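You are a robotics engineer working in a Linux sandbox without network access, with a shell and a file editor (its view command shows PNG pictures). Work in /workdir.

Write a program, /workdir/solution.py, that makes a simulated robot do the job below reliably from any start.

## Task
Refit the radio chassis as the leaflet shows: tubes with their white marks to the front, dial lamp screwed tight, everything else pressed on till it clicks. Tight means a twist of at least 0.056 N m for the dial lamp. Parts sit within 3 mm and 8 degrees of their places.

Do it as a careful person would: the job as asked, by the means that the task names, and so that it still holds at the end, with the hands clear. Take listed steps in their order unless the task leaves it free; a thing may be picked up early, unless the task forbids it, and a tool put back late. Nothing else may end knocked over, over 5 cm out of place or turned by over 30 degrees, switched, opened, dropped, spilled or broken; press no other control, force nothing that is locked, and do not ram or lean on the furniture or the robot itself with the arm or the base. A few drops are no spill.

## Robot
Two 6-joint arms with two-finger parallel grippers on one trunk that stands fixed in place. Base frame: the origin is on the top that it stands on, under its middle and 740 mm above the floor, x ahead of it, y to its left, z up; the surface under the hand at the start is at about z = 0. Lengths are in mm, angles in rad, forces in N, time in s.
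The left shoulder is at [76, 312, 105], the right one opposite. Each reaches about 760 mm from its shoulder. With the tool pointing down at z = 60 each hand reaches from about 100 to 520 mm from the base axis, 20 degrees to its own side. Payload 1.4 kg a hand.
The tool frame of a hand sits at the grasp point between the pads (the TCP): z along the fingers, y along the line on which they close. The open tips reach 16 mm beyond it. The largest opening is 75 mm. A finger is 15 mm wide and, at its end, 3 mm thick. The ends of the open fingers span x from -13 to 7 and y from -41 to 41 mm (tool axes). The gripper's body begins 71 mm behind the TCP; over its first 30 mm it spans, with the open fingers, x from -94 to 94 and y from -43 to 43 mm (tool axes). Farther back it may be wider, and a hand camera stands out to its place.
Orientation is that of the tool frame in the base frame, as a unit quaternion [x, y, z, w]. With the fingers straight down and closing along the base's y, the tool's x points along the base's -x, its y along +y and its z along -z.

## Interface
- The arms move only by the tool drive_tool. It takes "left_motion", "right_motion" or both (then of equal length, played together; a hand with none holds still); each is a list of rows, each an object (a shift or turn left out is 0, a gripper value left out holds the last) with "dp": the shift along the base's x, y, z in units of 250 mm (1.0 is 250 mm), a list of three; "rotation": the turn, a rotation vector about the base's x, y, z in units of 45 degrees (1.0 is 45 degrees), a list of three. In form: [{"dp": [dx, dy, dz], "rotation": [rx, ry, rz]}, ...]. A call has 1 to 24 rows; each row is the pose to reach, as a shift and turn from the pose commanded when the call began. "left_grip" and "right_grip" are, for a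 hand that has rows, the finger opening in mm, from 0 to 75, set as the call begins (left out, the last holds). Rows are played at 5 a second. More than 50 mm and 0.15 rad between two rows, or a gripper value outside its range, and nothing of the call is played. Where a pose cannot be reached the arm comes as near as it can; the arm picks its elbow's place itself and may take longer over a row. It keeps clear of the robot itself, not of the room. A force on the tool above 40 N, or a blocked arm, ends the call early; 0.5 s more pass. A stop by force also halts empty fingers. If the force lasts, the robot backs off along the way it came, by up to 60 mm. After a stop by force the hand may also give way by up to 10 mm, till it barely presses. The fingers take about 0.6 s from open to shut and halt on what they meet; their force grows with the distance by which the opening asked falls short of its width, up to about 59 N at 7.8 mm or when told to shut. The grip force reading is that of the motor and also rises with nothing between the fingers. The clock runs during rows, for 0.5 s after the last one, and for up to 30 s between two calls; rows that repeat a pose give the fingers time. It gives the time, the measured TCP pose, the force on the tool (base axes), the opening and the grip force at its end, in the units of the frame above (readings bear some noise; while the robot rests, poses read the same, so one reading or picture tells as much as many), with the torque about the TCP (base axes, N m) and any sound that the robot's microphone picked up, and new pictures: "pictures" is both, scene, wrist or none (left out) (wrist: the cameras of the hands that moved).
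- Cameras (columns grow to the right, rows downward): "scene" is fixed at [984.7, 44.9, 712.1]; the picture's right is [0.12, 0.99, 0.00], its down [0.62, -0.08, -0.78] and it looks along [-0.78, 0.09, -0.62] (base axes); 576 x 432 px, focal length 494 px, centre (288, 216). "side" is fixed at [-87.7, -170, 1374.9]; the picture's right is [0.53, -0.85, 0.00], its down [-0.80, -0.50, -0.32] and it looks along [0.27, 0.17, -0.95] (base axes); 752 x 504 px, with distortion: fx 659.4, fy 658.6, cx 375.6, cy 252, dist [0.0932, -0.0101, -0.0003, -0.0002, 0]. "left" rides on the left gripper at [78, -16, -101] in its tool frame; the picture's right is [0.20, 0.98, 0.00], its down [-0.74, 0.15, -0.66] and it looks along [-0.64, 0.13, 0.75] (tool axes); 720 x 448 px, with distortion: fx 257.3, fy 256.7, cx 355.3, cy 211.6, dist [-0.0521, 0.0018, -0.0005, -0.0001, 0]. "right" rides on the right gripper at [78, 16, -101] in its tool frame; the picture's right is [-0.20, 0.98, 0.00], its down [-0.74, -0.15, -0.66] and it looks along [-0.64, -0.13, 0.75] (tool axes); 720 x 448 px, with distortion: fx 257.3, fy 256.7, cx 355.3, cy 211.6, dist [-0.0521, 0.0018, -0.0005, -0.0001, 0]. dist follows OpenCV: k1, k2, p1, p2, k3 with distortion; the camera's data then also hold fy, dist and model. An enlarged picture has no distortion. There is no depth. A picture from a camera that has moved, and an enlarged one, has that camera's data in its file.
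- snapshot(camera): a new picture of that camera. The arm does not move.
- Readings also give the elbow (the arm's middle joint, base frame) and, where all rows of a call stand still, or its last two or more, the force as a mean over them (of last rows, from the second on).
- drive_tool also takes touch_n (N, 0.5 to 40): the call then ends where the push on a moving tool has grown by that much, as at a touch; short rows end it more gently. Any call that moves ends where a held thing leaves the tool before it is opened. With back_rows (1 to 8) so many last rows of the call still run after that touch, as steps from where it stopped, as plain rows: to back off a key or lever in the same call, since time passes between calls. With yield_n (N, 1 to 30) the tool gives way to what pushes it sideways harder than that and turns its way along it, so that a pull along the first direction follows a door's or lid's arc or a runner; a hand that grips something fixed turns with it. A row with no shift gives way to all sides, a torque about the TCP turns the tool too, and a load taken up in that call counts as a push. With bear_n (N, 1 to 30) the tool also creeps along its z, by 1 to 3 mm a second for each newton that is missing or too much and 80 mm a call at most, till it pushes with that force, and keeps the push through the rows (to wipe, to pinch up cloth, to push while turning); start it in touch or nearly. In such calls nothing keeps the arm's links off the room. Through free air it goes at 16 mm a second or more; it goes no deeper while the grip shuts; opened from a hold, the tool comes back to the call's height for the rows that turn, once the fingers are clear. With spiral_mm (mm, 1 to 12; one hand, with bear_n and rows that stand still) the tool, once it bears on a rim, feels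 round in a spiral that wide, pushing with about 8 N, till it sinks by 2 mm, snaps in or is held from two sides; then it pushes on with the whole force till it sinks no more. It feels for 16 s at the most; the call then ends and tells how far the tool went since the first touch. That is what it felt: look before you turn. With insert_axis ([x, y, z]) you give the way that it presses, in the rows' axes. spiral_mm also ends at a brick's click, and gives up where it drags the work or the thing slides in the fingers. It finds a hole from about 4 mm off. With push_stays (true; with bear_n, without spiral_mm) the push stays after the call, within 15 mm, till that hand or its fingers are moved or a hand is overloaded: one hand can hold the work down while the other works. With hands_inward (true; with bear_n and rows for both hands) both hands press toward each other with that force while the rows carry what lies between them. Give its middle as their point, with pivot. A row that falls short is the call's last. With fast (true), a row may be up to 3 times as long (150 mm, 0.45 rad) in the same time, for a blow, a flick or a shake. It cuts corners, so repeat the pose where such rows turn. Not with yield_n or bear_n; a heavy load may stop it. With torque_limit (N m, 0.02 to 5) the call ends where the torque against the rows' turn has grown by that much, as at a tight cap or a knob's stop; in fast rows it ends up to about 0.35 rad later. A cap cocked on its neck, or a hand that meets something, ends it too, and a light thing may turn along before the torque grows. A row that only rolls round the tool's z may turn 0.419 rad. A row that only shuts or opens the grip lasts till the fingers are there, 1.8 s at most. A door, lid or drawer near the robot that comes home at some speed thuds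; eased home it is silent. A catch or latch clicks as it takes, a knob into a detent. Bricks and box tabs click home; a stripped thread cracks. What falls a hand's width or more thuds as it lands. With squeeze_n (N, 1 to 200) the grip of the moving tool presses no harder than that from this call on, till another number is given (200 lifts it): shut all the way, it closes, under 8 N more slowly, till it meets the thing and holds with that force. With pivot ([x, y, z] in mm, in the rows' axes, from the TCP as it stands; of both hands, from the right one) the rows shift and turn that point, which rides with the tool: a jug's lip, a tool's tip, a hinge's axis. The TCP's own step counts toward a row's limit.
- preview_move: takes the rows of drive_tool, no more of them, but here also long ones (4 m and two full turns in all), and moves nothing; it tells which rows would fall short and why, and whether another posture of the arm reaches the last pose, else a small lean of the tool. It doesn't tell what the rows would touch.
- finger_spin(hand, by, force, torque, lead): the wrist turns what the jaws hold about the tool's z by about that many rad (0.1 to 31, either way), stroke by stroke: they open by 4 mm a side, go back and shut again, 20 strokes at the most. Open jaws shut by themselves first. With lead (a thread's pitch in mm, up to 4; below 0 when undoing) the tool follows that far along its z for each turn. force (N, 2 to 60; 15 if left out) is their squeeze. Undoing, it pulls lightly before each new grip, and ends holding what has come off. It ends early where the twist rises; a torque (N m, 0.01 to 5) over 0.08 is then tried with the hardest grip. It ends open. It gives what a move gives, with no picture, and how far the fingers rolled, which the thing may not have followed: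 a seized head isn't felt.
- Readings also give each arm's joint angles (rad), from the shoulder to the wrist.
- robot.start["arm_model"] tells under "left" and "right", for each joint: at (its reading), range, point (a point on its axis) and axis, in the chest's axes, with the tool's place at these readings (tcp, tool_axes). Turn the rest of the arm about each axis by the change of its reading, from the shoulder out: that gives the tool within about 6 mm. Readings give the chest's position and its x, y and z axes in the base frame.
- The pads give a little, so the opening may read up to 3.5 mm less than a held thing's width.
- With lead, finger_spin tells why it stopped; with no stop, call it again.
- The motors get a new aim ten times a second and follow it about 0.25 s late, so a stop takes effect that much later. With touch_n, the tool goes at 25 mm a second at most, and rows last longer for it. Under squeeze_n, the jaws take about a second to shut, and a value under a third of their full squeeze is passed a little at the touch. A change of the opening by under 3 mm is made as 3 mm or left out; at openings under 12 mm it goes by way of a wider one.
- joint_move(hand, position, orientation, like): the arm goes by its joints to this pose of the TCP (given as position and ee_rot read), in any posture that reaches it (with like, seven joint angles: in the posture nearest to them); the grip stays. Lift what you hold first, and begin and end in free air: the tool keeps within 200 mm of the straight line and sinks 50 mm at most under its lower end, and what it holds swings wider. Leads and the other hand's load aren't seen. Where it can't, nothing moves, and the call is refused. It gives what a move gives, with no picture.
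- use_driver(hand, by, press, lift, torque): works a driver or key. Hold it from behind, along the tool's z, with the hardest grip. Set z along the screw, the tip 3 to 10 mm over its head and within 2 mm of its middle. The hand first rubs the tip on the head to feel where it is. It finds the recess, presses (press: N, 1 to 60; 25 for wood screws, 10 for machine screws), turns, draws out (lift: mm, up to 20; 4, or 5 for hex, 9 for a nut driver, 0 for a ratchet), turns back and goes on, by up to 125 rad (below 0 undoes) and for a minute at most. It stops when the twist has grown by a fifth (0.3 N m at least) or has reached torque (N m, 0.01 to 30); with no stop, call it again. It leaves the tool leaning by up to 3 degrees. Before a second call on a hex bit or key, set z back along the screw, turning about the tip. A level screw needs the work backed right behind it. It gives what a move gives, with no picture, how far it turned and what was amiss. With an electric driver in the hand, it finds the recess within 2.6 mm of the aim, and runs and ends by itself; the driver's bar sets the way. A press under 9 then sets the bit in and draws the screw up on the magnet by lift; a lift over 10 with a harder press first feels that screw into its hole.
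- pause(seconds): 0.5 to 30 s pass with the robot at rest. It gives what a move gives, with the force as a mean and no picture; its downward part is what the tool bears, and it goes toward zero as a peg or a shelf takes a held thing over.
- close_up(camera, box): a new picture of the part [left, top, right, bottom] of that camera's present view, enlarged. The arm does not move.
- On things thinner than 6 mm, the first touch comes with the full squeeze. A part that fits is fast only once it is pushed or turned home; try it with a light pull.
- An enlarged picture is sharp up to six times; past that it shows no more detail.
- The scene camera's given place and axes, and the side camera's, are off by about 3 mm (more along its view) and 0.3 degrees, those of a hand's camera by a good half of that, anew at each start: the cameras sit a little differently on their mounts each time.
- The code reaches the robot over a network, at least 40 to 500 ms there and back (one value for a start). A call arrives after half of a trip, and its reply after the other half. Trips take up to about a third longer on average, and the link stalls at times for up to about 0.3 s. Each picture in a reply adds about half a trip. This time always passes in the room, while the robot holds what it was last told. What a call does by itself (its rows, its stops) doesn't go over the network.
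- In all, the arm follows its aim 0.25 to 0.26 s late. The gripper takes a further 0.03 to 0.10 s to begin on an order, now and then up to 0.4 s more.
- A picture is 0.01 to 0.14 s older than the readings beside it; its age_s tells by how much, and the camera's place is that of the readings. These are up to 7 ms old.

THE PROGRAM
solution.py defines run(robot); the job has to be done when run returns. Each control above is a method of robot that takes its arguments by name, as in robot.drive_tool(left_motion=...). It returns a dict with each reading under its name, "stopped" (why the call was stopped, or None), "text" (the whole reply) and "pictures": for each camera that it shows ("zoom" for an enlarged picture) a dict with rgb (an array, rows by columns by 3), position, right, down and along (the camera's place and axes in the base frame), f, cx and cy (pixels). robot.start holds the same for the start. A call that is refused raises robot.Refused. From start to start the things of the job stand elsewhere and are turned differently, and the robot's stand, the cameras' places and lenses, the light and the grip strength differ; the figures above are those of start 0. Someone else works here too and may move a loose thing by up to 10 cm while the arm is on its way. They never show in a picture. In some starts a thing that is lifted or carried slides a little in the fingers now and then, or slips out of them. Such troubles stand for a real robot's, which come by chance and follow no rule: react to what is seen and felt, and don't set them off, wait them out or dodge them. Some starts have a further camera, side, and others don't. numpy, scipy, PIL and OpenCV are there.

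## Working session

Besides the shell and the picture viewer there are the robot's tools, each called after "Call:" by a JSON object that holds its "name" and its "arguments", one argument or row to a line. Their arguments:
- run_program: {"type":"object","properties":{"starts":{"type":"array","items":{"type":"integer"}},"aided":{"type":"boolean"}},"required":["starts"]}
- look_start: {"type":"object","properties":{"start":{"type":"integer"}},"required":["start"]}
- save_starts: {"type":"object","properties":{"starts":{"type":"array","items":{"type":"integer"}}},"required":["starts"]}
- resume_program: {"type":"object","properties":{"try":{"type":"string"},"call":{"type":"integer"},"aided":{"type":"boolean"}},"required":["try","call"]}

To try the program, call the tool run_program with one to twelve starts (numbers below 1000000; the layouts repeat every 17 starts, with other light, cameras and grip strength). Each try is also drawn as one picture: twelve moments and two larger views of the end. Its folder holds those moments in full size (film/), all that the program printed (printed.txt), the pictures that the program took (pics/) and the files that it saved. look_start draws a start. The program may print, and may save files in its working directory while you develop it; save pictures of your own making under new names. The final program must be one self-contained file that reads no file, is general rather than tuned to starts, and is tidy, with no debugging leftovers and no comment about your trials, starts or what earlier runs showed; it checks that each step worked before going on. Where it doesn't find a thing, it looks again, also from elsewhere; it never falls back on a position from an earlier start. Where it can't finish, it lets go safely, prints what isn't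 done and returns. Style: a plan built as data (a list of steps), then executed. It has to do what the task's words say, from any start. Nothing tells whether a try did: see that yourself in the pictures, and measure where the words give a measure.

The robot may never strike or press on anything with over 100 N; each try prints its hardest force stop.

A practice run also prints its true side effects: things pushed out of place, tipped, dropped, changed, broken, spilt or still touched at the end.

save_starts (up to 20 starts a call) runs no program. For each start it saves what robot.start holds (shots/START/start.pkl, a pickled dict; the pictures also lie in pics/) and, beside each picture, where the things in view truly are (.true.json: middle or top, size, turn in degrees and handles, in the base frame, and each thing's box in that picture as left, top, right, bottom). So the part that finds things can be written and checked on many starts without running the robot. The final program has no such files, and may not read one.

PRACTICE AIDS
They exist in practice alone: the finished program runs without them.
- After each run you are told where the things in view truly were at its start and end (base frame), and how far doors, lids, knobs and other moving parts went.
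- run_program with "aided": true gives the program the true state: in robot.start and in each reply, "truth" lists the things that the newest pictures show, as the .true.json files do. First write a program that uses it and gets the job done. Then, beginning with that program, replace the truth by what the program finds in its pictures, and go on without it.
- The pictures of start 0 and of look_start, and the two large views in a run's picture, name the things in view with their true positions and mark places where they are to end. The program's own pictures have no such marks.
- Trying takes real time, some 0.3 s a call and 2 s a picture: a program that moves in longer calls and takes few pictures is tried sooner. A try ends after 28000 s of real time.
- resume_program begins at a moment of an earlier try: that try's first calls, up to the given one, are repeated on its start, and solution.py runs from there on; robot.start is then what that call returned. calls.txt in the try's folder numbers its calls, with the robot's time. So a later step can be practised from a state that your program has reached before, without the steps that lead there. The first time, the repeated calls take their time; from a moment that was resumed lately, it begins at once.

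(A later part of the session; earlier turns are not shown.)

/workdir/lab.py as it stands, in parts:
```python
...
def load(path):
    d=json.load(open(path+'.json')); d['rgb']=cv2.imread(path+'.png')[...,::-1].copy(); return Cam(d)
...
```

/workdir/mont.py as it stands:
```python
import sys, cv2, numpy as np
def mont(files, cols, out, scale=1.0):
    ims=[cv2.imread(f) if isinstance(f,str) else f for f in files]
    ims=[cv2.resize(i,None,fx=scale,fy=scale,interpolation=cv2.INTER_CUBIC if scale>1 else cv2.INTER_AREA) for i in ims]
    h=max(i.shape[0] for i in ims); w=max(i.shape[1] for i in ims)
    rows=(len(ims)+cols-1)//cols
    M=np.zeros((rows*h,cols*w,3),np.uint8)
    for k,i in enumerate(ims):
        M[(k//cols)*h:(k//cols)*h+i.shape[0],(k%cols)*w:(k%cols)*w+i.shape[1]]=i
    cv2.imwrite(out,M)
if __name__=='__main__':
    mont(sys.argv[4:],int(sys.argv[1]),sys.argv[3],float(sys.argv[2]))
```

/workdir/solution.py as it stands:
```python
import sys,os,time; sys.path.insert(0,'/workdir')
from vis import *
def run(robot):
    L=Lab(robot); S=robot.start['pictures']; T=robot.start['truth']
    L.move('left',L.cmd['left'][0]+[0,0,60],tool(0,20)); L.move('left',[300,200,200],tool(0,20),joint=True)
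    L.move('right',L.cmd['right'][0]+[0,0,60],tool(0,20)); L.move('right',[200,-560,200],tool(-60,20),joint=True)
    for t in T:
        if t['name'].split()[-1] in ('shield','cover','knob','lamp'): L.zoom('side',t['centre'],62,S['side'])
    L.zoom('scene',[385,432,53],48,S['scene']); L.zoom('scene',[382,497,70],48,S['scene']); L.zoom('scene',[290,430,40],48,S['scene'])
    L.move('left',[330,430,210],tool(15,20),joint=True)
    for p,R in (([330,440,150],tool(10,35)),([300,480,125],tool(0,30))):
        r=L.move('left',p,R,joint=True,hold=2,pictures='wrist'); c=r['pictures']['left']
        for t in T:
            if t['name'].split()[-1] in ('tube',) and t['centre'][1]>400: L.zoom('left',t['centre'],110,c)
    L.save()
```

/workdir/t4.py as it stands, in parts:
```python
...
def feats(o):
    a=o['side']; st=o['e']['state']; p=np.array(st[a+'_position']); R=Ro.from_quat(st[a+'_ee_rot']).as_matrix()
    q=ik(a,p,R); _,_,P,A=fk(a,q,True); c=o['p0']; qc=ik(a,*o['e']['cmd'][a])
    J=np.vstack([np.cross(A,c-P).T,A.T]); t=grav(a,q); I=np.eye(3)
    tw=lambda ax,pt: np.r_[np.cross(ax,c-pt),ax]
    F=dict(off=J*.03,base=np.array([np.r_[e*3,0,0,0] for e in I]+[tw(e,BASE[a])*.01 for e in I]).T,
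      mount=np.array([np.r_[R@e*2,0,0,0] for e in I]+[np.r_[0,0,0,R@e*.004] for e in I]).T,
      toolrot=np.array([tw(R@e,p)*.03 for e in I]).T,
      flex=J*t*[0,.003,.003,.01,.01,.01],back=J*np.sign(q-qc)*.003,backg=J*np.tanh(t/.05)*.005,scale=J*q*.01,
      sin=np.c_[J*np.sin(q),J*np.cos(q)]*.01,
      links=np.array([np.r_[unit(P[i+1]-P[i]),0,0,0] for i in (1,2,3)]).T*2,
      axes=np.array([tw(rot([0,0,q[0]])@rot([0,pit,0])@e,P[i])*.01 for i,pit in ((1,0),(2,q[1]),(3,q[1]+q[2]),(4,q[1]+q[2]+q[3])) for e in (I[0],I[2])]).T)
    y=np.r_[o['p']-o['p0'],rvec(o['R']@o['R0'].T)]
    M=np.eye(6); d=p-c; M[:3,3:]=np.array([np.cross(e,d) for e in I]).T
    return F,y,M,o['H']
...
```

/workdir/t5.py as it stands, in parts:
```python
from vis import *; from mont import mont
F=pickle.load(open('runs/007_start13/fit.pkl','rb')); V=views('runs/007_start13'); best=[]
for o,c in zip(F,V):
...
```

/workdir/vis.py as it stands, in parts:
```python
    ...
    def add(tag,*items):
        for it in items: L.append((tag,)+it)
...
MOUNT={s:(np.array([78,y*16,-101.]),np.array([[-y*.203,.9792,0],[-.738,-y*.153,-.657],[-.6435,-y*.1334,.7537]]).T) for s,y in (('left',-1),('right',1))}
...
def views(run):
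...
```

```bash
mkdir -p /workdir/src; cd /workdir/src
cat > 00_head.py <<'E'
"""Refit the radio chassis: dial lamp, five tubes, two coil covers, two shields, three knobs.

Lengths are in mm, angles in rad, forces in N.  Poses are 4 x 4 matrices in the base frame.
"""
from collections import namedtuple

import cv2
import numpy as np
from scipy import ndimage
from scipy.spatial.transform import Rotation

DEG = np.pi / 180
E
cat > 10_geometry.py <<'E'
# ---------------------------------------------------------------- geometry


def norm(v):
    return np.linalg.norm(v, axis=-1)


def unit(v):
    return v / np.maximum(norm(v), 1e-9)[..., None]


def stack(*columns):
    return np.stack(np.broadcast_arrays(*columns), -1).astype(float)


def shift(x=0, y=0, z=0):
    p = stack(x, y, z)
    pose = np.zeros(p.shape[:-1] + (4, 4)) + np.eye(4)
    pose[..., :3, 3] = p
    return pose


def turn(axis, angle):
    i, j = {"x": (1, 2), "y": (2, 0), "z": (0, 1)}[axis]
    pose = np.zeros(np.shape(angle) + (4, 4)) + np.eye(4)
    pose[..., i, i] = pose[..., j, j] = np.cos(angle)
    pose[..., j, i] = np.sin(angle)
    pose[..., i, j] = -np.sin(angle)
    return pose


def frame(origin, axes):
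    pose = shift(*np.moveaxis(np.asarray(origin, float), -1, 0))
    pose[..., :3, :3] = axes
    return pose


def origin(pose):
    return pose[..., :3, 3]


def inverse(pose):
    back = np.swapaxes(pose[..., :3, :3], -1, -2)
    return frame(-(back @ pose[..., :3, 3:])[..., 0], back)


def rotate(pose, vectors):
    return vectors @ np.swapaxes(pose[..., :3, :3], -1, -2)


def apply(pose, points):
    return rotate(pose, points) + (origin(pose)[..., None, :] if pose.ndim > 2 else origin(pose))


def motion(step, about):
    """The pose change given by a shift and a rotation vector about a point."""
    step = np.asarray(step, float)
    axes = Rotation.from_rotvec(step[..., 3:].reshape(-1, 3)).as_matrix()
    axes = axes.reshape(step.shape[:-1] + (3, 3))
    return frame(step[..., :3] + about - axes @ about, axes)


def difference(a, b):
    """The shift and the rotation vector that carry pose a to pose b."""
    change = b[..., :3, :3] @ np.swapaxes(a[..., :3, :3], -1, -2)
    turned = Rotation.from_matrix(change.reshape(-1, 3, 3)).as_rotvec()
    return np.concatenate([origin(b) - origin(a), turned.reshape(change.shape[:-1])], -1)


def blend(a, b, share):
    return motion(np.multiply.outer(share, difference(a, b)), origin(a)) @ a


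def grid(*axes):
    return [values.ravel() for values in np.meshgrid(*axes, indexing="ij")]


def spread(low, high, step):
    """Evenly spaced values, the middles of equal pieces about one step long."""
    count = max(1, int(round(abs(high - low) / step)))
    return low + (np.arange(count) + 0.5) * (high - low) / count


def wrap(angle):
    return (angle + np.pi) % (2 * np.pi) - np.pi


def heading(pose):
    return np.arctan2(pose[..., 1, 0], pose[..., 0, 0])


def lean(pose):
    return np.arccos(np.clip(pose[..., 2, 2], -1, 1))
E
cat > 20_shapes.py <<'E'
# ---------------------------------------------------------------- shapes of things

FAR = 40.0  # distances are exact up to here
UP, DOWN, OUT = 90 * DEG, -90 * DEG, 0.0  # the ways that a face next to a ring may look


class Shape:
    """The solid volume of a rigid thing and the edges that a camera sees of it."""

    def __init__(self):
        self.solids = []
        self.creases = np.zeros((0, 4, 3))  # point, tangent and the normals of both faces
        self.walls = np.zeros((0, 5))  # axis x, axis y, radius, height, slope
        self.low, self.high = np.full(3, np.inf), np.full(3, -np.inf)

    def _solid(self, low, high, distance):
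        self.solids.append((np.subtract(low, FAR), np.add(high, FAR), distance))
        self.low, self.high = np.minimum(self.low, low), np.maximum(self.high, high)

    def _crease(self, *vectors):
        self.creases = np.vstack([self.creases, np.stack(np.broadcast_arrays(*vectors), 1)])

    def line(self, a, b, faces=((0, 0, 1), (0, 0, 1)), step=5):
        a, b = np.array(a, float), np.array(b, float)
        length = norm(b - a)
        if length > 8:
            along = unit(b - a)
            self._crease(a + np.outer(spread(2, length - 2, step), along), along, *faces)
        return self

    def rectangle(self, low, high, z, foot=False, step=5):
        corners = [(low[0], low[1], z), (high[0], low[1], z), (high[0], high[1], z), (low[0], high[1], z)]
        for i, side in enumerate([(0, -1, 0), (1, 0, 0), (0, 1, 0), (-1, 0, 0)]):
            self.line(corners[i], corners[(i + 1) % 4], (side, side if foot else (0, 0, 1)), step)
        return self

    def block(self, low, high, top=True, foot=False, step=5):
        middle, half = np.add(low, high) / 2, np.subtract(high, low) / 2

        def distance(points):
            beyond = np.abs(points - middle) - half
            return norm(np.maximum(beyond, 0)) + np.minimum(beyond.max(-1), 0)

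        self._solid(low, high, distance)
        if top:
            self.rectangle(low, high, high[2], False, step)
        if foot:
            self.rectangle(low, high, low[2], True, step)
        return self

    def lathe(self, profile, rings=(), walls=(), at=(0, 0), step=3):
        """A body of revolution from (radius, height) corners, with its rings and its outline."""
        radii, heights = np.array(profile, float).T
        widest, bottom, top, cell = radii.max(), heights[0], heights[-1], 0.25
        r, z = np.arange(0, widest + FAR, cell), np.arange(bottom - FAR, top + FAR, cell)
        inside = r[:, None] <= np.interp(z, heights, radii, -1, -1)
        table = (ndimage.distance_transform_edt(~inside) - ndimage.distance_transform_edt(inside)) * cell

        def distance(points):
            i = np.hypot(points[:, 0] - at[0], points[:, 1] - at[1]) / cell + 0.5
            j = (points[:, 2] - z[0]) / cell + 0.5
            return table[i.astype(int).clip(0, len(r) - 1), j.astype(int).clip(0, len(z) - 1)]

        self._solid((at[0] - widest, at[1] - widest, bottom), (at[0] + widest, at[1] + widest, top), distance)
        for radius, height, *faces in rings:
            a = spread(0, 2 * np.pi, min(step / radius, 0.6))
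            c, s = np.cos(a), np.sin(a)
            self._crease(stack(at[0] + radius * c, at[1] + radius * s, height), stack(-s, c, 0),
                         *[stack(c * np.cos(face), s * np.cos(face), np.sin(face)) for face in faces])
        for (r0, z0), (r1, z1) in zip(profile, profile[1:]):
            if z1 > z0 and any(low <= z0 and z1 <= high for low, high in walls):
                t = spread(0, 1, step / np.hypot(r1 - r0, z1 - z0))
                wall = stack(*at, r0 + t * (r1 - r0), z0 + t * (z1 - z0), (r1 - r0) / (z1 - z0))
                self.walls = np.vstack([self.walls, wall])
        self.profile = radii, heights
        return self

    def distance(self, points):
        result = np.full(len(points), FAR)
        near = np.flatnonzero(((points > self.low - FAR) & (points < self.high + FAR)).all(-1))
        points = points[near]
        for low, high, distance in self.solids:
            close = ((points > low) & (points < high)).all(-1)
            result[near[close]] = np.minimum(result[near[close]], distance(points[close]))
        return result

    def edges(self, eye, thin=1):
        """Edge points, their tangents and whether they face the eye (or each of many eyes)."""
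        eye = eye[..., None, :]
        point, tangent, face_a, face_b = np.moveaxis(self.creases[::thin], 1, 0)
        sight = unit(eye - point)
        facing = [np.maximum((sight * face_a).sum(-1), (sight * face_b).sum(-1)) > 0.05]
        points, tangents = [point + 0 * sight], [tangent + 0 * sight]
        x, y, radius, z, slope = self.walls[::thin].T
        dx, dy = eye[..., 0] - x, eye[..., 1] - y
        grazing = (radius + slope * (eye[..., 2] - z)) / np.maximum(np.hypot(dx, dy), 1e-6)
        for sign in (1, -1):
            a = np.arctan2(dy, dx) + sign * np.arccos(grazing.clip(-1, 1))
            points.append(stack(x + radius * np.cos(a), y + radius * np.sin(a), z))
            tangents.append(stack(slope * np.cos(a), slope * np.sin(a), 1))
            facing.append(np.abs(grazing) < 0.97)
        return np.concatenate(points, -2), np.concatenate(tangents, -2), np.concatenate(facing, -1)


class Body:
    """A shape at a pose."""

    def __init__(self, shape, pose):
        self.shape, self.pose = shape, pose


def distance_to(bodies, points):
    """How far the points are from the table and the nearest body; negative inside."""
    flat = points.reshape(-1, 3)
    result = np.minimum(flat[:, 2], FAR)
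    for body in bodies:
        shape = body.shape
        corners = apply(body.pose, stack(*grid(*zip(shape.low, shape.high))))
        near = np.flatnonzero(((flat > corners.min(0) - FAR) & (flat < corners.max(0) + FAR)).all(-1))
        if len(near):
            result[near] = np.minimum(result[near], shape.distance(apply(inverse(body.pose), flat[near])))
    return result.reshape(points.shape[:-1])
E
cat > 25_things.py <<'E'
# ---------------------------------------------------------------- the radio and its parts
# The frames of the board and the chassis: x to the back, y to the left, z up from the table.

FELT, PLATE, RACK = 9.0, 49.0, 23.0  # heights of the board, the chassis and the tube racks
SOCKETS = {"black": [(-24, 140), (58, -98)], "small": [(-8, -125), (58, 12)], "large": [(58, 72)]}
LAMP_HOLDER = (-12, 85)
COILS = [(58, -44), (58, -152)]
SHAFTS = [(-70, 65), (-70, -5), (-70, -75)]
RACK_HOLES = {"lamp": [(-75, 280)], "black": [(0, 305), (0, 370)],
              "small": [(75, 240), (75, 305)], "large": [(75, 370)]}


def chassis_shape():
    shape = Shape().block((-95, -180, FELT), (95, 180, PLATE - 0.3), top=False)
    shape.rectangle((-93.1, -178.2), (93.1, 178.2), PLATE, step=8)
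    for kind, places in SOCKETS.items():
        foot = [] if kind == "small" else [(16.3, PLATE, OUT, OUT)]
        for at in places:
            shape.lathe([(16.3, PLATE), (16.3, 54), (16.3, 60)],
                        [(16.3, 60, OUT, UP), (4.2, 60, UP, UP)] + foot, [(54, 60)], at)
    shape.lathe([(7.4, PLATE), (7.4, 53), (7.4, 67)],
                [(7.4, 67, OUT, UP), (5.1, 67, UP, UP), (11.2, 49.8, OUT, UP)], [(53, 67)], LAMP_HOLDER)
    for at in COILS:
        shape.lathe([(15.6, PLATE), (15.6, 55.8), (5.5, 55.8), (5.5, 68), (10.4, 68), (10.4, 74), (5.5, 74),
                     (5.5, 83), (10.4, 83), (10.4, 89), (5.5, 89), (5.5, 99)],
                    [(15.6, PLATE, OUT, OUT), (15.6, 55.8, OUT, UP), (10.4, 89, OUT, UP), (5.5, 99, OUT, UP)],
                    at=at)
    for at in SHAFTS:
        shape.lathe([(5.7, PLATE), (5.7, 53), (5.7, 65), (2.9, 65), (2.9, 74)],
                    [(5.7, 65, OUT, UP), (2.9, 74, OUT, UP)], [(53, 74)], at)
    shape.block((-26.1, -55.3, PLATE), (14.2, 46.7, 79.2), step=4)  # dial
    shape.block((29.6, 113.8, PLATE), (88.1, 173.6, 93.3), foot=True)  # transformer
    return shape.block((35.6, 119.8, 93), (82.1, 167.6, 105), top=False)


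def board_shape():
    shape = Shape().block((-130, -420, 0), (130, 420, FELT), top=False, foot=True, step=10)
    shape.rectangle((-124, -414), (124, 414), FELT, step=10)
    shape.block((-95, 260, FELT), (-55, 300, 25), foot=True)
    shape.block((-24, 275, FELT), (25, 400, RACK), foot=True)
    return shape.block((50, 210, FELT), (100, 400, RACK), foot=True)


PINS = [(4, 0), (9.5, 2), (9.5, 11)]
GLASS_BASE = PINS + [(16.3, 11), (16.3, 33), (14.5, 33)]
GLASS_RINGS = [(16.3, 11, OUT, DOWN), (16.3, 33, OUT, UP)]

# A part's z axis runs from the end that goes onto the chassis to its top.
PART_SHAPES = {
    "lamp": Shape().lathe(
        [(2, 0), (4.7, 2), (4.7, 11), (6.2, 11), (7.9, 16), (8.5, 22), (8.1, 28), (6.6, 34), (4.4, 38.5), (2, 41)],
        [(6.2, 11, OUT, DOWN)], [(2, 41)], step=2),
    "black": Shape().lathe(
        PINS + [(16, 11), (16, 18), (14.7, 19.5), (14.7, 22), (13, 24), (13, 60), (10.5, 64)],
        [(16, 11, OUT, DOWN), (16, 18, OUT, UP), (13, 60, OUT, 30 * DEG), (10.5, 64, 30 * DEG, UP)],
        [(11, 18), (24, 64)]),
    "small": Shape().lathe(
        GLASS_BASE + [(14.5, 69), (13.4, 74.4), (10.3, 79), (5.5, 82), (0.5, 83)], GLASS_RINGS, [(11, 83)]),
    "large": Shape().lathe(
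        GLASS_BASE + [(15, 38), (21, 62), (22, 70), (21, 77), (15.3, 89), (14.5, 98), (12.8, 104), (8, 108.5),
                      (0.5, 110)], GLASS_RINGS, [(11, 110)]),
    "cover": Shape().lathe(
        [(18.3, 0), (18.3, 3), (17.6, 4), (17.6, 55), (16.8, 58), (14, 60), (3, 60), (3, 62)],
        [(18.3, 0, OUT, DOWN), (16.8, 58, OUT, UP), (3, 61, OUT, UP)], [(0, 58)]),
    "shield": Shape().lathe(
        [(19.2, 0), (19.2, 10), (19.8, 11), (19.8, 81), (17.5, 89)],
        [(19.2, 0, OUT, DOWN), (17.5, 89, 15 * DEG, UP), (11, 89, UP, UP)], [(0, 89)]),
    "knob": Shape().lathe(
        [(15, 0), (15, 4), (13.4, 5), (13, 18), (12, 20)],
        [(15, 0, OUT, DOWN), (12.3, 19.6, OUT, UP)], [(0, 18)], step=2.5),
}
E
cat > 30_vision.py <<'E'
# ---------------------------------------------------------------- pictures

Fit = namedtuple("Fit", "move information quality count")
SIGHT_STEPS = np.geomspace(1.2, 260, 36)[:, None]


def camera_pose(picture):
    u, _, v = np.linalg.svd(stack(picture["right"], picture["down"], picture["along"]))
    return frame(picture["position"], u @ v)


def sample(image, uv):
    return cv2.remap(image, uv[..., 0].astype(np.float32), uv[..., 1].astype(np.float32), cv2.INTER_LINEAR)


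class View:
    """A picture, the pose of its camera, and the part of it that the robot hides."""

    def __init__(self, picture, pose):
        self.pose, self.rgb = pose, picture["rgb"]
        self.focal = np.array([picture["f"], picture.get("fy", picture["f"])], float)
        self.centre = np.array([picture["cx"], picture["cy"]]) - 0.5
        self.lens = np.array(picture.get("dist", np.zeros(5)), float)
        self.blind = np.zeros(self.rgb.shape[:2], np.uint8)
        tone = cv2.GaussianBlur(np.sqrt(self.rgb.astype(np.float32) / 255 + 0.03), (0, 0), 0.8)
        self.gradient = [cv2.Sobel(tone, cv2.CV_32F, *way) / 8 for way in ((1, 0), (0, 1))]
        self.maps = {}

    def pixels(self, local):
        x, y = np.moveaxis((local[..., :2] / np.maximum(local[..., 2:], 1e-3)).clip(-2.1, 2.1), -1, 0)
        k1, k2, p1, p2, k3 = self.lens
        r = x * x + y * y
        scale = 1 + r * (k1 + r * (k2 + r * k3))
        return np.stack([x * scale + 2 * p1 * x * y + p2 * (r + 2 * x * x),
                         y * scale + 2 * p2 * x * y + p1 * (r + 2 * y * y)], -1) * self.focal + self.centre

    def project(self, points):
        return self.pixels(apply(inverse(self.pose), points))

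    def shows(self, points, uv=None):
        """Which points fall on the picture, clear of the robot."""
        uv = self.project(points) if uv is None else uv
        size = np.array(self.blind.shape[::-1])
        i = uv.astype(int).clip(0, size - 1)
        ahead = (points - origin(self.pose)) @ self.pose[:3, 2] > 15
        return ahead & ((uv > 3) & (uv < size - 4)).all(-1) & (self.blind[i[..., 1], i[..., 0]] == 0)

    def sees(self, points, bodies):
        """Which points are shown and hidden by none of the bodies."""
        seen = self.shows(points)
        sight = origin(self.pose) - points[seen]
        steps = np.minimum(SIGHT_STEPS, norm(sight)[:, None, None])
        seen[seen] = distance_to(bodies, points[seen, None] + unit(sight)[:, None] * steps).min(1) > -0.45
        return seen

    def hide(self, hulls, margin=5):
        """Leave the convex hulls of these point sets out of every measurement."""
        mask = np.zeros_like(self.blind)
        for points in hulls:
            local = apply(inverse(self.pose), points)
            local = local[local[:, 2] > 2]
            if len(local) > 2:
                hull = cv2.convexHull((local[:, :2] / local[:, 2:]).astype(np.float32))[:, 0]
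                outline = np.linspace(hull, np.roll(hull, -1, 0), 12, axis=1).reshape(-1, 2)
                cv2.fillPoly(mask, [self.pixels(stack(*outline.T, 1)).astype(np.int32)], 1)
        self.blind |= cv2.dilate(mask, np.ones((2 * margin + 1,) * 2, np.uint8))

    def normals(self, points, tangents):
        uv = self.project(points)
        along = unit(self.project(points + 0.2 * tangents) - uv)
        return uv, along[..., ::-1] * (-1, 1)

    def edge_maps(self, blur):
        """For eight directions, how much more edge there is at each pixel than around it."""
        if blur not in self.maps:
            (gx, gy), maps = self.gradient, []
            for a in np.arange(8) * np.pi / 8:
                c, s = np.float32(np.cos(a)), np.float32(np.sin(a))
                edge = np.maximum(norm(gx * c + gy * s) - norm(gy * c - gx * s), 0) ** 2
                edge = cv2.dilate(edge / (edge + 0.03 ** 2), np.ones((3, 3)))
                maps.append(cv2.GaussianBlur(edge, (0, 0), blur) - cv2.GaussianBlur(edge, (0, 0), 6 + 2 * blur))
            self.maps[blur] = np.array(maps, np.float16)
        return self.maps[blur]

    def edge_peaks(self, uv, normal, reach):
        """Places and strengths of the edges met along each normal."""
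        along = np.arange(-reach, reach + 0.25, 0.5)
        gx, gy = (sample(g, uv[:, None] + normal[:, None] * along[:, None]) for g in self.gradient)
        c, s = normal[:, 0, None, None], normal[:, 1, None, None]
        edge = np.maximum(norm(gx * c + gy * s) - norm(gy * c - gx * s), 0)
        before, here, after = edge[:, :-2], edge[:, 1:-1], edge[:, 2:]
        peak = (here >= before) & (here > after)
        place = along[1:-1] + peak * 0.25 * (before - after) / np.minimum(before + after - 2 * here, -1e-9)
        return place, peak * here ** 2 / (here ** 2 + 0.025 ** 2)


def edge_scores(view, shape, poses, blur=1.2, thin=1):
    """For each pose, the sum of the edge evidence on the shape's outline and the number of points shown."""
    maps, totals, counts = view.edge_maps(blur), [], []
    size = np.array(view.blind.shape[::-1])
    for batch in np.array_split(poses, 1 + len(poses) * (len(shape.creases) + len(shape.walls)) // (thin * 100000)):
        points, tangents, facing = shape.edges(origin(inverse(batch) @ view.pose), thin)
        points = apply(batch, points)
        uv, normal = view.normals(points, rotate(batch, tangents))
        shown = facing & view.shows(points, uv)
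        i = np.rint(uv).astype(int).clip(0, size - 1)
        way = np.rint(np.arctan2(normal[..., 1], normal[..., 0]) * 8 / np.pi).astype(int) % 8
        totals.append((maps[way, i[..., 1], i[..., 0]] * shown).sum(-1, dtype=float))
        counts.append(shown.sum(-1))
    return np.concatenate(totals), np.concatenate(counts)


def register(views, bodies, others, about, prior, widths=(4, 2.5, 1.5, 1, 0.8)):
    """The small joint motion of the bodies that lays their edges on those of the views.

    The prior is the information matrix of that motion about the given point.
    """
    def edges(view, move):
        found = []
        for body in bodies:
            pose = move @ body.pose
            points, tangents, facing = body.shape.edges(origin(inverse(pose) @ view.pose))
            found.append((apply(pose, points), rotate(pose, tangents), facing))
        return [np.concatenate(column) for column in zip(*found)]

    move, total, visible = np.eye(4), np.zeros(6), []
    for view in views:
        points, _, facing = edges(view, move)
        facing[facing] = view.sees(points[facing], [*bodies, *others])
        visible.append(facing)
    for width in widths:
        rows = []
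        for view, seen in zip(views, visible):
            points, tangents, facing = edges(view, move)
            keep = seen & facing & view.shows(points)
            if keep.any():
                points = points[keep]
                uv, normal = view.normals(points, tangents[keep])
                slope = stack(*[((view.project(points + 0.01 * e) - uv) * normal).sum(1) * 100 for e in np.eye(3)])
                rows.append((np.c_[slope, np.cross(points - about, slope)],
                             *view.edge_peaks(uv, normal, 3 * width + 1)))
        if not rows:
            return Fit(np.eye(4), np.zeros((6, 6)), 0.0, 0)
        jacobian, place, strength = (np.vstack(column) for column in zip(*rows))
        step = np.zeros(6)
        for _ in range(6):
            belief = strength * np.exp(-0.5 * ((place - (jacobian @ step)[:, None]) / width) ** 2)
            support = belief.sum(1)
            aim = (belief * place).sum(1) / (support + 1e-9)
            weight = support / (support + 0.15)
            weighted = jacobian.T * weight / (2 * width) ** 2
            information = weighted @ jacobian
            step = np.linalg.solve(information + prior, weighted @ aim - prior @ total)
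        move, total = motion(step, about) @ move, total + step
    return Fit(move, information, weight.mean(), len(weight))


def certainty(*deviations):
    return np.diag(1 / np.square(np.array(deviations, float)))
E
cat > 40_arm.py <<'E'
# ---------------------------------------------------------------- arm geometry

SIDES = {"left": 1, "right": -1}
HAND_DOWN = np.diag([-1.0, 1, -1, 1])
FLANGE_TO_TCP = shift(44, 0, 166.25)
JOINT_LOW = np.array([-2.58, -1.536, -1.536, -3.107, -1.536, -2.059])
JOINT_HIGH = np.array([2.58, 2.059, 1.483, -0.035, 1.536, 2.059])
JOINT_AXES = [(2, 1), (1, 1), (1, 1), (1, 1), (0, -1), (2, -1)]  # column of each link frame, and sign


def link_frames(q):
    """The frames of the six links and of the tool, from the foot of the arm at shoulder height."""
    q = np.moveaxis(q, -1, 0)
    steps = [turn("z", q[0]), shift(x=20) @ turn("y", q[1]), shift(z=264) @ turn("y", q[2]),
             shift(245, 0, 60) @ turn("y", q[3]), shift(z=-74) @ turn("x", -q[4]), turn("z", -q[5]),
             HAND_DOWN @ FLANGE_TO_TCP]
    for i in range(1, 7):
        steps[i] = steps[i - 1] @ steps[i]
    return steps


def joint_axes(frames):
    return np.stack([sign * f[..., :3, column] for f, (column, sign) in zip(frames, JOINT_AXES)], -2)


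def solve_joints(tool):
    """The elbow-up joint angles for a tool pose, and whether the arm is long enough."""
    wrist = tool @ inverse(FLANGE_TO_TCP) @ HAND_DOWN
    x, y, z = np.moveaxis(origin(wrist), -1, 0)
    swing = np.arctan2(y, x)
    wrist = turn("z", -swing) @ wrist
    tilt, pitch = np.arcsin(wrist[..., 1, 2].clip(-1, 1)), np.arctan2(wrist[..., 0, 2], wrist[..., 2, 2])
    roll = -heading(turn("x", tilt) @ turn("y", -pitch) @ wrist)
    out, up, forearm = np.hypot(x, y) - 20 + 74 * np.sin(pitch), z + 74 * np.cos(pitch), np.hypot(245, 60)
    cosine = (out ** 2 + up ** 2 - 264 ** 2 - forearm ** 2) / (2 * 264 * forearm)
    bend = np.arccos(cosine.clip(-1, 1))
    shoulder = np.arctan2(out, up) - np.arctan2(forearm * np.sin(bend), 264 + forearm * np.cos(bend))
    elbow = bend - np.arctan2(245, 60)
    return stack(swing, shoulder, elbow, pitch - shoulder - elbow, tilt, roll), cosine < 0.93


def joint_room(q):
    return np.minimum(q - JOINT_LOW, JOINT_HIGH - q).min(-1)


def gravity_torques(q):
    frames = link_frames(q)
    joints, axes = [origin(f) for f in frames], joint_axes(frames)
    masses = [(1, 1.2, (joints[1] + joints[2]) / 2), (2, 0.9, (joints[2] + joints[3]) / 2),
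              (3, 0.45, (joints[3] + joints[4]) / 2), (4, 0.4, joints[4]),
              (5, 0.6, joints[4] + 70 * frames[6][..., :3, 2])]
    return stack(*[sum(9.81e-3 * mass * (np.cross(at - joints[j], (0, 0, -1)) * axes[..., j, :]).sum(-1)
                       for link, mass, at in masses if link >= j) for j in range(6)])


class ArmModel:
    """Where the tool and its camera truly are for given motor readings, learnt from pictures.

    The terms: joint offsets, bending under gravity, backlash, the arm's foot, the camera's mount.
    """

    USUAL = np.r_[np.zeros(6), 0, 0.0008, 0.002, 0.005, 0.01, 0.01,
                  0.0025, 0.0009, 0.0006, 0.0009, 0.0017, 0.0024, np.zeros(12)]
    SPREAD = np.r_[np.full(6, 0.03), 1e-4, 0.001, 0.002, 0.004, 0.006, 0.006, np.full(6, 0.001),
                   np.full(3, 6.0), np.full(3, 0.02), np.full(3, 1.7), np.full(3, 0.003)]

    def __init__(self, side, mount):
        self.foot, self.mount = shift(60, 300 * SIDES[side], 105), mount
        self.terms, self.fixes = self.USUAL.copy(), []
        self.covariance = np.diag(self.SPREAD ** 2)

    def base(self, terms):
        return self.foot @ motion(terms[..., 18:24], np.zeros(3))

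    @staticmethod
    def joint_errors(q, slack, terms):
        return terms[..., :6] + terms[..., 6:12] * gravity_torques(q) + terms[..., 12:18] * slack

    def tool(self, q, slack=0, terms=None):
        terms = self.terms if terms is None else terms
        return self.base(terms) @ link_frames(q + self.joint_errors(q, slack, terms))[6]

    def camera_mount(self, terms=None):
        return self.mount @ motion((self.terms if terms is None else terms)[..., 24:], np.zeros(3))

    def joints(self, tool, slack=0):
        """The readings at which the tool truly has this pose, and their room to the joint limits."""
        true, reached = solve_joints(inverse(self.base(self.terms)) @ tool)
        q = true - self.joint_errors(true, slack, self.terms)
        return q, np.where(reached, np.minimum(joint_room(q), joint_room(true)), -1)

    def linearised(self, q, slack):
        """The camera poses at these readings and how they change with each term."""
        terms = (self.terms + np.vstack([0 * self.SPREAD, 0.01 * np.diag(self.SPREAD)]))[:, None]
        cameras = self.tool(q, slack, terms) @ self.camera_mount(terms)
        return cameras[0], np.moveaxis(difference(cameras[0], cameras[1:]), 0, -1) * 100 / self.SPREAD

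    def noise(self, camera):
        """The covariance of what the model cannot explain of a camera pose."""
        lever = np.eye(6)
        lever[:3, 3:] = np.cross(np.eye(3), origin(camera) - origin(camera @ inverse(self.mount))).T
        return lever @ np.diag([0.5 ** 2] * 3 + [0.002 ** 2] * 3) @ lever.T

    def uncertainty(self, q, slack):
        cameras, slopes = self.linearised(q[None], slack[None])
        return slopes[0] @ self.covariance @ slopes[0].T + self.noise(cameras[0])

    def learn(self, q, slack, camera, information):
        weight = np.linalg.inv(np.linalg.inv(information + certainty(*[50] * 3, *[0.3] * 3)) + self.noise(camera))
        self.fixes.append((q, slack, camera, weight))
        q, slack, seen, weight = (np.array(column) for column in zip(*self.fixes))
        for _ in range(3):
            cameras, slopes = self.linearised(q, slack)
            miss = difference(cameras, seen)
            trust = 1 / (1 + np.einsum("ni,nij,nj->n", miss, weight, miss) / 25)
            trust[-1] = max(trust[-1], 1.0 if _ == 0 else 0)
            weighted = np.swapaxes(slopes, 1, 2) @ (weight * trust[:, None, None])
            self.covariance = np.linalg.inv((weighted @ slopes).sum(0) + certainty(*self.SPREAD))
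            self.terms = self.terms + self.covariance @ (
                (weighted @ miss[..., None]).sum(0)[:, 0] + (self.USUAL - self.terms) / self.SPREAD ** 2)


# ---------------------------------------------------------------- hand geometry (tool frame)

# Cuts through a finger: z, least x, inner and outer y beyond the half opening.
FINGER = np.array([(16, -5, 0, 3), (-7, -25, 0, 7.5), (-27, -43, 1, 14), (-47, -70, 2, 26), (-63, -97, 2, 28)])
FINGER_EDGE = 7.0


def box_points(low, high, step):
    points = stack(*grid(*[np.linspace(a, b, 2 + int((b - a) / step)) for a, b in zip(low, high)]))
    return points[(np.isclose(points, low) | np.isclose(points, high)).any(-1)]


def finger_points(opening):
    points = []
    for z in (16, 12, 7, 1, -7, -17, -27, -37, -47, -55, -63):
        back, inner, outer = (np.interp(-z, -FINGER[:, 0], column) for column in FINGER.T[1:])
        x, y, sign = grid(np.linspace(back, FINGER_EDGE, 2 + int((FINGER_EDGE - back) / (9 - z / 4))),
                          (inner, outer), (-1, 1))
        points.append(stack(x, sign * (opening / 2 + y), z))
    return np.vstack(points)


def palm_points(side):
    y = -16 * SIDES[side]
    return np.vstack([box_points((-97, -43, -87), (5, 43, -64), 16),
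                      box_points((-73, -28, -190), (-17, 28, -95), 30),
                      box_points((-17, y - 8, -126), (66, y + 8, -108), 20),
                      box_points((64, y - 19, -125), (102, y + 19, -87), 20)])


def hand_hulls(opening):
    """Convex pieces that cover what the hand's own camera sees of the hand."""
    fingers = [np.array([(x, sign * (opening / 2 + y), z + 1) for z, back, inner, outer in FINGER
                         for x in (back, FINGER_EDGE + 1) for y in (inner, outer)]) for sign in (1, -1)]
    half = max(45, opening / 2 + 28)
    return fingers + [stack(*grid((-97, 7), (-half, half), (-62, -88))),
                      stack(*grid((-75, -12), (-32, 32), (-80, -170)))]
E
cat > ../build.py <<'E'
import glob,sys
parts=[open(f).read().strip('\n') for f in sorted(glob.glob('/workdir/src/*.py'))]
txt='\n\n\n'.join(parts)+'\n'
open('/workdir/core.py','w').write(txt)
if len(sys.argv)>1: open('/workdir/solution.py','w').write(txt)
E
cd ..; python3 build.py; cat > dev.py <<'E'
"""Development helpers on top of core.py"""
from core import *
import pickle, json, glob, time
from mont import mont
np.set_printoptions(precision=2,suppress=True,linewidth=170)
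def read_joints(side,st):
    q=np.array(st[side+'_joint angles'],float)[[0,1,3,4,5,6]]
    if side=='left': q[0]*=-1; q[5]*=-1; q[4]=np.pi-q[4]
    return q-np.array([0,0,np.pi/2,np.pi/2,np.pi/2,0])
def loadpic(f):
    d=json.load(open(f+'.json')); d['rgb']=cv2.imread(f+'.png')[...,::-1].copy(); return d
def draw(view,bodies,others=(),k=1,col=(0,255,0),im=None):
    if im is None: im=cv2.resize(view.rgb[...,::-1],None,fx=k,fy=k,interpolation=cv2.INTER_CUBIC)
    for b in bodies:
        P,T,f=b.shape.edges(origin(inverse(b.pose)@view.pose)); P=apply(b.pose,P[f]); P=P[view.sees(P,[*bodies,*others])]
        for u in view.project(P): cv2.circle(im,tuple(((u+.5)*k*16-8).astype(int)),14,col,-1,cv2.LINE_AA,4)
    return im
def crop(im,view,pt,half,k=1):
    u=(view.project(np.array(pt,float))+.5)*k
    return cv2.warpAffine(im,np.array([[1,0,half-u[0]],[0,1,half-u[1]]],float),(2*half,2*half))
E
cat > t8.py <<'E'
from dev import *
import vis
run='runs/007_start13'; V=vis.views(run)
st=pickle.load(open('shots/13/start.pkl','rb'))
ch=Body(chassis_shape(),shift(352,30)); bd=Body(board_shape(),shift(340,30)); W=[ch,bd]
for side in SIDES:
    foot=shift(60,300*SIDES[side],105); mount=frame(*vis.MOUNT[side]); print(inverse(foot@link_frames(read_joints(side,st))[6])@camera_pose(st['pictures'][side])-mount)
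    M=ArmModel(side,mount); t0=time.time()
    for c in [c for c in V if c.name==side][:16]:
        q=read_joints(side,c.e['state']); qa,_=solve_joints(inverse(foot)@frame(*c.e['cmd'][side])); sl=np.sign(q-qa)
        tool=M.tool(q,sl); v=View(c.d,tool@M.camera_mount()); v.hide([apply(tool,h) for h in hand_hulls(75)])
        C=M.uncertainty(q,sl); s=np.sqrt(np.diag(C)); eye=origin(v.pose); p0=v.pose.copy()
        if s[3:].max()>.012:
            a,b,r=grid(np.linspace(-.12,.12,25),np.linspace(-.12,.12,25),np.linspace(-.06,.06,5))
            mv=motion(np.c_[0*a,0*a,0*a,rotate(v.pose,stack(a,b,r))],eye)
            sc=sum(edge_scores(v,B.shape,mv@B.pose,1.5,3)[0] for B in W); v.pose=inverse(mv[sc.argmax()])@v.pose
            f=register([v],W,[],eye,certainty(10,10,10,.06,.06,.06),(6,4,2.5,1.5,1,.8))
        else: f=register([v],W,[],eye,np.linalg.inv(C*9))
        v.pose=inverse(f.move)@v.pose; M.learn(q,sl,v.pose,f.information)
        d=difference(p0@inverse(mount),v.pose@inverse(mount))
        print(side,'q %.2f n %d'%(f.quality,f.count),'sd %.1f %.2f'%(s[:3].max(),s[3:].max()/DEG),d[:3],d[3:]/DEG,'%.1fs'%(time.time()-t0))
    print(M.terms[:18]*1000,M.terms[18:]); cv2.imwrite('v/%s.png'%side,draw(v,W,k=2))
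E
python3 t8.py
```

```text
[[-0.   -0.    0.    0.04]
 [ 0.    0.   -0.   -0.88]
 [ 0.    0.    0.    0.04]
 [ 0.    0.    0.    0.  ]]
left q 0.69 n 553 sd 12.2 3.07 [ 0.1  -0.12  2.53] [ 0.22 -0.19  1.49] 0.9s
left q 0.67 n 667 sd 2.8 0.56 [0.09 1.57 0.7 ] [-0.23 -0.27 -0.18] 0.9s
left q 0.70 n 612 sd 2.2 0.30 [-2.57 -0.19  0.14] [ 0.05  0.24 -0.53] 1.0s
left q 0.63 n 636 sd 2.4 0.39 [-1.19 -0.77  1.43] [-0.   -0.27 -0.08] 1.0s
left q 0.66 n 1089 sd 1.5 0.25 [ 0.72  0.35 -0.1 ] [-0.14  0.05 -0.01] 1.1s
left q 0.65 n 553 sd 1.0 0.17 [ 0.21 -1.45 -0.73] [-0.02  0.24 -0.24] 1.1s
left q 0.65 n 1129 sd 1.2 0.26 [ 0.54  2.81 -0.51] [ 0.01  0.3  -0.22] 1.2s
left q 0.70 n 601 sd 0.8 0.16 [ 1.59 -0.1   0.52] [-0.05 -0.04  0.3 ] 1.2s
left q 0.67 n 852 sd 1.0 0.18 [-0.44 -1.07  0.24] [-0.02  0.01 -0.21] 1.3s
left q 0.63 n 828 sd 0.8 0.17 [ 0.15  1.31 -0.22] [-0.2  -0.12  0.05] 1.4s
left q 0.69 n 708 sd 0.8 0.16 [-1.22 -0.06 -0.78] [-0.13 -0.09 -0.19] 1.4s
left q 0.71 n 813 sd 0.7 0.15 [-0.06  0.18 -0.01] [ 0.04  0.04 -0.12] 1.5s
left q 0.69 n 865 sd 0.7 0.14 [1.04 0.23 0.7 ] [-0.08  0.12  0.23] 1.5s
left q 0.69 n 851 sd 0.7 0.13 [-0.14 -0.24  0.59] [-0.29 -0.1   0.05] 1.6s
left q 0.70 n 858 sd 0.6 0.13 [ 0.46 -0.55  0.38] [ 0.12 -0.2   0.01] 1.7s
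left q 0.66 n 542 sd 0.8 0.16 [-0.91  0.46 -0.61] [-0.05 -0.14 -0.16] 1.7s
[  0.31   2.48 -13.05   8.73   2.5  -20.13   0.     0.63   2.69   6.46  13.21  10.     1.56   0.79   0.81   1.1    1.48   2.7 ] [ 2.22  0.62 -1.04  0.   -0.01  0.   -0.64  1.43 -0.94  0.    0.    0.  ]
[[-0.    0.   -0.   -1.09]
 [-0.   -0.   -0.    0.43]
 [-0.   -0.   -0.    0.83]
 [ 0.    0.    0.    0.  ]]
right q 0.73 n 580 sd 17.1 3.24 [-6.43 10.68  6.9 ] [ 4.11 -1.51 -0.87] 0.8s
right q 0.72 n 795 sd 3.2 0.80 [ 1.45 -0.83  2.83] [-0.03 -0.96 -0.23] 1.5s
right q 0.73 n 533 sd 1.6 0.25 [-0.7   1.68  1.12] [-0.24  0.06 -0.22] 1.6s
right q 0.69 n 682 sd 1.7 0.30 [-3.   -1.22 -0.57] [-0.03 -0.12 -0.29] 1.6s
right q 0.67 n 828 sd 1.6 0.32 [ 2.5  -0.94 -0.56] [0.11 0.63 0.17] 1.7s
right q 0.78 n 456 sd 1.3 0.26 [-0.27  0.06 -0.97] [ 0.22 -0.14  0.03] 1.7s
right q 0.69 n 886 sd 0.8 0.19 [ 0.42 -0.12  0.06] [-0.04  0.12 -0.04] 1.8s
right q 0.70 n 906 sd 1.0 0.19 [-0.18 -0.23 -0.95] [-0.02  0.15  0.04] 1.8s
right q 0.71 n 1122 sd 0.7 0.16 [-0.09  0.19  0.4 ] [-0.09  0.01 -0.03] 1.9s
right q 0.72 n 854 sd 0.8 0.17 [ 0.05 -0.8  -0.63] [-0.08  0.09 -0.03] 2.0s
right q 0.75 n 657 sd 1.0 0.21 [-0.01  0.08  0.93] [0.11 0.1  0.14] 2.0s
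right q 0.75 n 644 sd 0.7 0.16 [-0.36 -0.   -0.53] [0.16 0.   0.19] 2.1s
right q 0.70 n 511 sd 0.7 0.14 [0.11 0.   0.25] [-0.06  0.16 -0.11] 2.1s
right q 0.74 n 797 sd 0.7 0.14 [ 0.12 -0.04  0.87] [ 0.03 -0.15 -0.06] 2.2s
right q 0.72 n 1004 sd 0.6 0.13 [0.33 0.53 0.79] [ 0.12 -0.08  0.06] 2.3s
right q 0.73 n 745 sd 0.7 0.14 [-0.99  0.13 -0.14] [ 0.08 -0.13  0.13] 2.3s
[ -1.54  -4.25   8.08 -54.8   -8.99  27.44  -0.     0.57   0.59   3.43  14.54  10.     2.7    0.47   0.31   1.23   2.15   3.34] [-10.69  -1.87   1.36  -0.    -0.01  -0.     0.68  -0.46  -0.82   0.     0.     0.  ]
```

```bash
cd /workdir; ls runs; for r in runs/008* runs/004*; do echo $r; ls $r; head -c 5000 $r/printed.txt; done
```

```text
002_start0
004_start3
005_start3
006_start0
007_start13
007_start16
008_start14
009_start0
runs/008_start14
calls.txt
film
film.png
log.pkl
pics
printed.txt
solution.py
1 [ 0.11 -0.85  0.98  0.77  0.43  0.36] [-0.01  1.05 -0.78 -0.57 -0.23 -0.16]
2 [ 0.23 -0.74  0.99  0.76  0.51  0.46] [-0.03  1.14 -0.59 -0.36 -0.11 -0.06]
3 [ 0.16 -0.27  0.84  0.92  0.5   0.37] [ 0.14  0.87 -0.24 -0.32  0.1   0.23]
4 [ 0.21 -0.16  0.99  0.81  0.42  0.31] [ 0.19  0.96 -0.19 -0.01  0.38  0.49]
5 [ 0.33 -0.24  1.11  0.69  0.7   0.49] [ 0.17  1.24 -0.11  0.31  0.3   0.51]
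6 [0.32 0.1  1.02 0.84 0.6  0.61] [0.28 1.1  0.18 0.36 0.6  0.59]
7 [0.34 0.49 1.05 0.78 0.61 0.71] [0.36 0.91 0.35 0.62 0.79 0.69]
8 [0.34 0.46 1.14 0.73 0.64 0.82] [0.46 1.14 0.46 0.87 0.96 0.78]
9 [0.55 0.61 1.38 0.82 1.15 1.27] [0.35 1.19 0.42 0.98 0.65 0.53]
10 [0.48 0.8  1.4  1.   1.05 1.44] [0.52 1.2  0.6  1.   0.95 0.56]
11 [0.59 1.18 1.67 1.34 1.5  1.64] [0.51 1.02 0.53 0.86 0.7  0.56]
12 [0.68 1.1  2.17 1.32 1.78 1.78] [0.52 1.3  0.23 1.08 0.62 0.62]
13 [0.73 1.53 2.01 1.65 1.86 1.91] [0.57 1.07 0.59 0.95 0.74 0.69]
14 [0.77 1.91 2.19 2.13 2.08 2.21] [0.63 0.89 0.61 0.67 0.72 0.59]
15 [0.87 2.06 2.18 2.31 2.2  2.29] [0.63 0.94 0.82 0.69 0.8  0.71]
16 [1.16 2.01 2.94 2.25 2.61 2.73] [0.44 1.19 0.26 0.95 0.59 0.47]
17 [1.14 2.21 2.99 2.45 2.74 2.8 ] [0.56 1.19 0.41 0.95 0.66 0.6 ]
18 [1.33 2.94 2.87 3.24 2.92 2.92] [0.47 0.66 0.73 0.36 0.68 0.68]
17 [1.27 2.83 2.99 3.15 2.76 2.88] [0.43 0.57 0.41 0.25 0.64 0.52]
16 [1.27 2.83 2.96 3.18 2.76 2.88] [0.33 0.37 0.24 0.02 0.44 0.32]
15 [1.27 2.83 2.96 3.18 2.76 2.88] [ 0.23  0.17  0.04 -0.18  0.24  0.12]
14 [1.28 2.85 2.91 3.2  2.76 2.89] [ 0.12 -0.05 -0.11 -0.4   0.04 -0.09]
13 [1.19 2.86 2.88 3.23 2.74 2.8 ] [ 0.11 -0.26 -0.28 -0.63 -0.14 -0.2 ]
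12 [1.17 2.83 2.94 3.2  2.73 2.78] [ 0.03 -0.43 -0.54 -0.8  -0.33 -0.38]
11 [1.11 2.76 3.   3.11 2.69 2.72] [-0.01 -0.56 -0.8  -0.91 -0.49 -0.52]
10 [1.07 2.7  3.01 2.78 2.63 2.24] [-0.07 -0.7  -1.01 -0.78 -0.63 -0.24]
9 [1.1  2.69 2.99 2.73 2.49 2.18] [-0.2  -0.89 -1.19 -0.93 -0.69 -0.38]
8 [1.02 2.65 2.71 2.5  2.3  2.01] [-0.22 -1.05 -1.11 -0.9  -0.7  -0.41]
7 [0.99 2.52 2.72 2.11 1.89 1.85] [-0.29 -1.12 -1.32 -0.71 -0.49 -0.45]
6 [1.   2.57 2.11 2.17 1.96 1.62] [-0.4  -1.37 -0.91 -0.97 -0.76 -0.42]
5 [0.89 2.32 1.74 1.93 1.54 1.39] [-0.39 -1.32 -0.74 -0.93 -0.54 -0.39]
4 [0.7  2.23 1.74 1.83 1.29 1.12] [-0.3  -1.43 -0.94 -1.03 -0.49 -0.32]
3 [0.68 1.77 1.69 1.4  1.22 0.93] [-0.38 -1.17 -1.09 -0.8  -0.62 -0.33]
2 [0.6  1.71 1.13 1.36 0.83 0.6 ] [-0.4  -1.31 -0.73 -0.96 -0.43 -0.2 ]
1 [0.47 1.69 1.06 1.25 0.72 0.49] [-0.37 -1.49 -0.86 -1.05 -0.52 -0.29]
0 [0.44 1.29 0.94 0.84 0.51 0.2 ] [-0.44 -1.29 -0.94 -0.84 -0.51 -0.2 ]
-1 [0.35 0.76 0.62 0.51 0.38 0.2 ] [-0.45 -0.96 -0.82 -0.71 -0.58 -0.4 ]
-2 [0.35 0.71 0.65 0.45 0.2  0.01] [-0.55 -1.11 -1.05 -0.85 -0.6  -0.41]
-3 [ 0.17  0.67  0.34  0.38 -0.05 -0.34] [-0.47 -1.27 -0.94 -0.98 -0.55 -0.26]
-4 [ 0.01  0.18  0.29 -0.26 -0.24 -0.5 ] [-0.41 -0.98 -1.09 -0.54 -0.56 -0.3 ]
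-5 [-0.04  0.17 -0.38 -0.29 -0.4  -0.7 ] [-0.46 -1.17 -0.62 -0.71 -0.6  -0.3 ]
-6 [-0.12 -0.16 -0.49 -0.4  -0.64 -0.92] [-0.48 -1.04 -0.71 -0.8  -0.56 -0.28]
-7 [-0.32 -0.12 -0.63 -0.36 -0.92 -1.28] [-0.38 -1.28 -0.77 -1.04 -0.48 -0.12]
real 82.72554063796997 sim 49.3
pause [-0.33 -0.24 -0.61 -0.43 -0.83 -1.18]
pause [-0.33 -0.23 -0.76 -0.4  -0.86 -1.17]
pause [-0.39 -0.26 -0.81 -0.42 -0.94 -1.32]
pause20 24.19845676422119
snap 2.396730422973633
snap 1.649017333984375
zoom 1.8502681255340576
zoom 1.225172996520996
runs/004_start3
calls.txt
film
film.png
pics
printed.txt
solution.py
/workdir/runs/004_start3
1  left p [251.7 482.5 174.5] err [ -0.1  -0.2 -30.6] rot [ 0.46 -0.69  0.11] F [-2.3 -2.  -2.4] T [ 0.03 -0.06 -0.02] w 75.1 0.0
2  right p [ 401.6 -294.6  148.9] err [  3.6   0.1 -36.2] rot [-0.   -1.6  -0.01] F [-2.5  0.2 -1.8] T [-0.02 -0.01 -0.01] w 75.1 0.0
None
Traceback (most recent call last):
  File "solution.py", line 12, in run
    r=L.move('left',p,R,joint=True,pictures='wrist'); L.show('left'); print(r['text'])
  File "/workdir/lab.py", line 71, in move
    path=[fk(a,q0+(q1-q0)*i/n) for i in range(n+1)]
                   ~~^~~
TypeError: unsupported operand type(s) for -: 'NoneType' and 'NoneType'
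```

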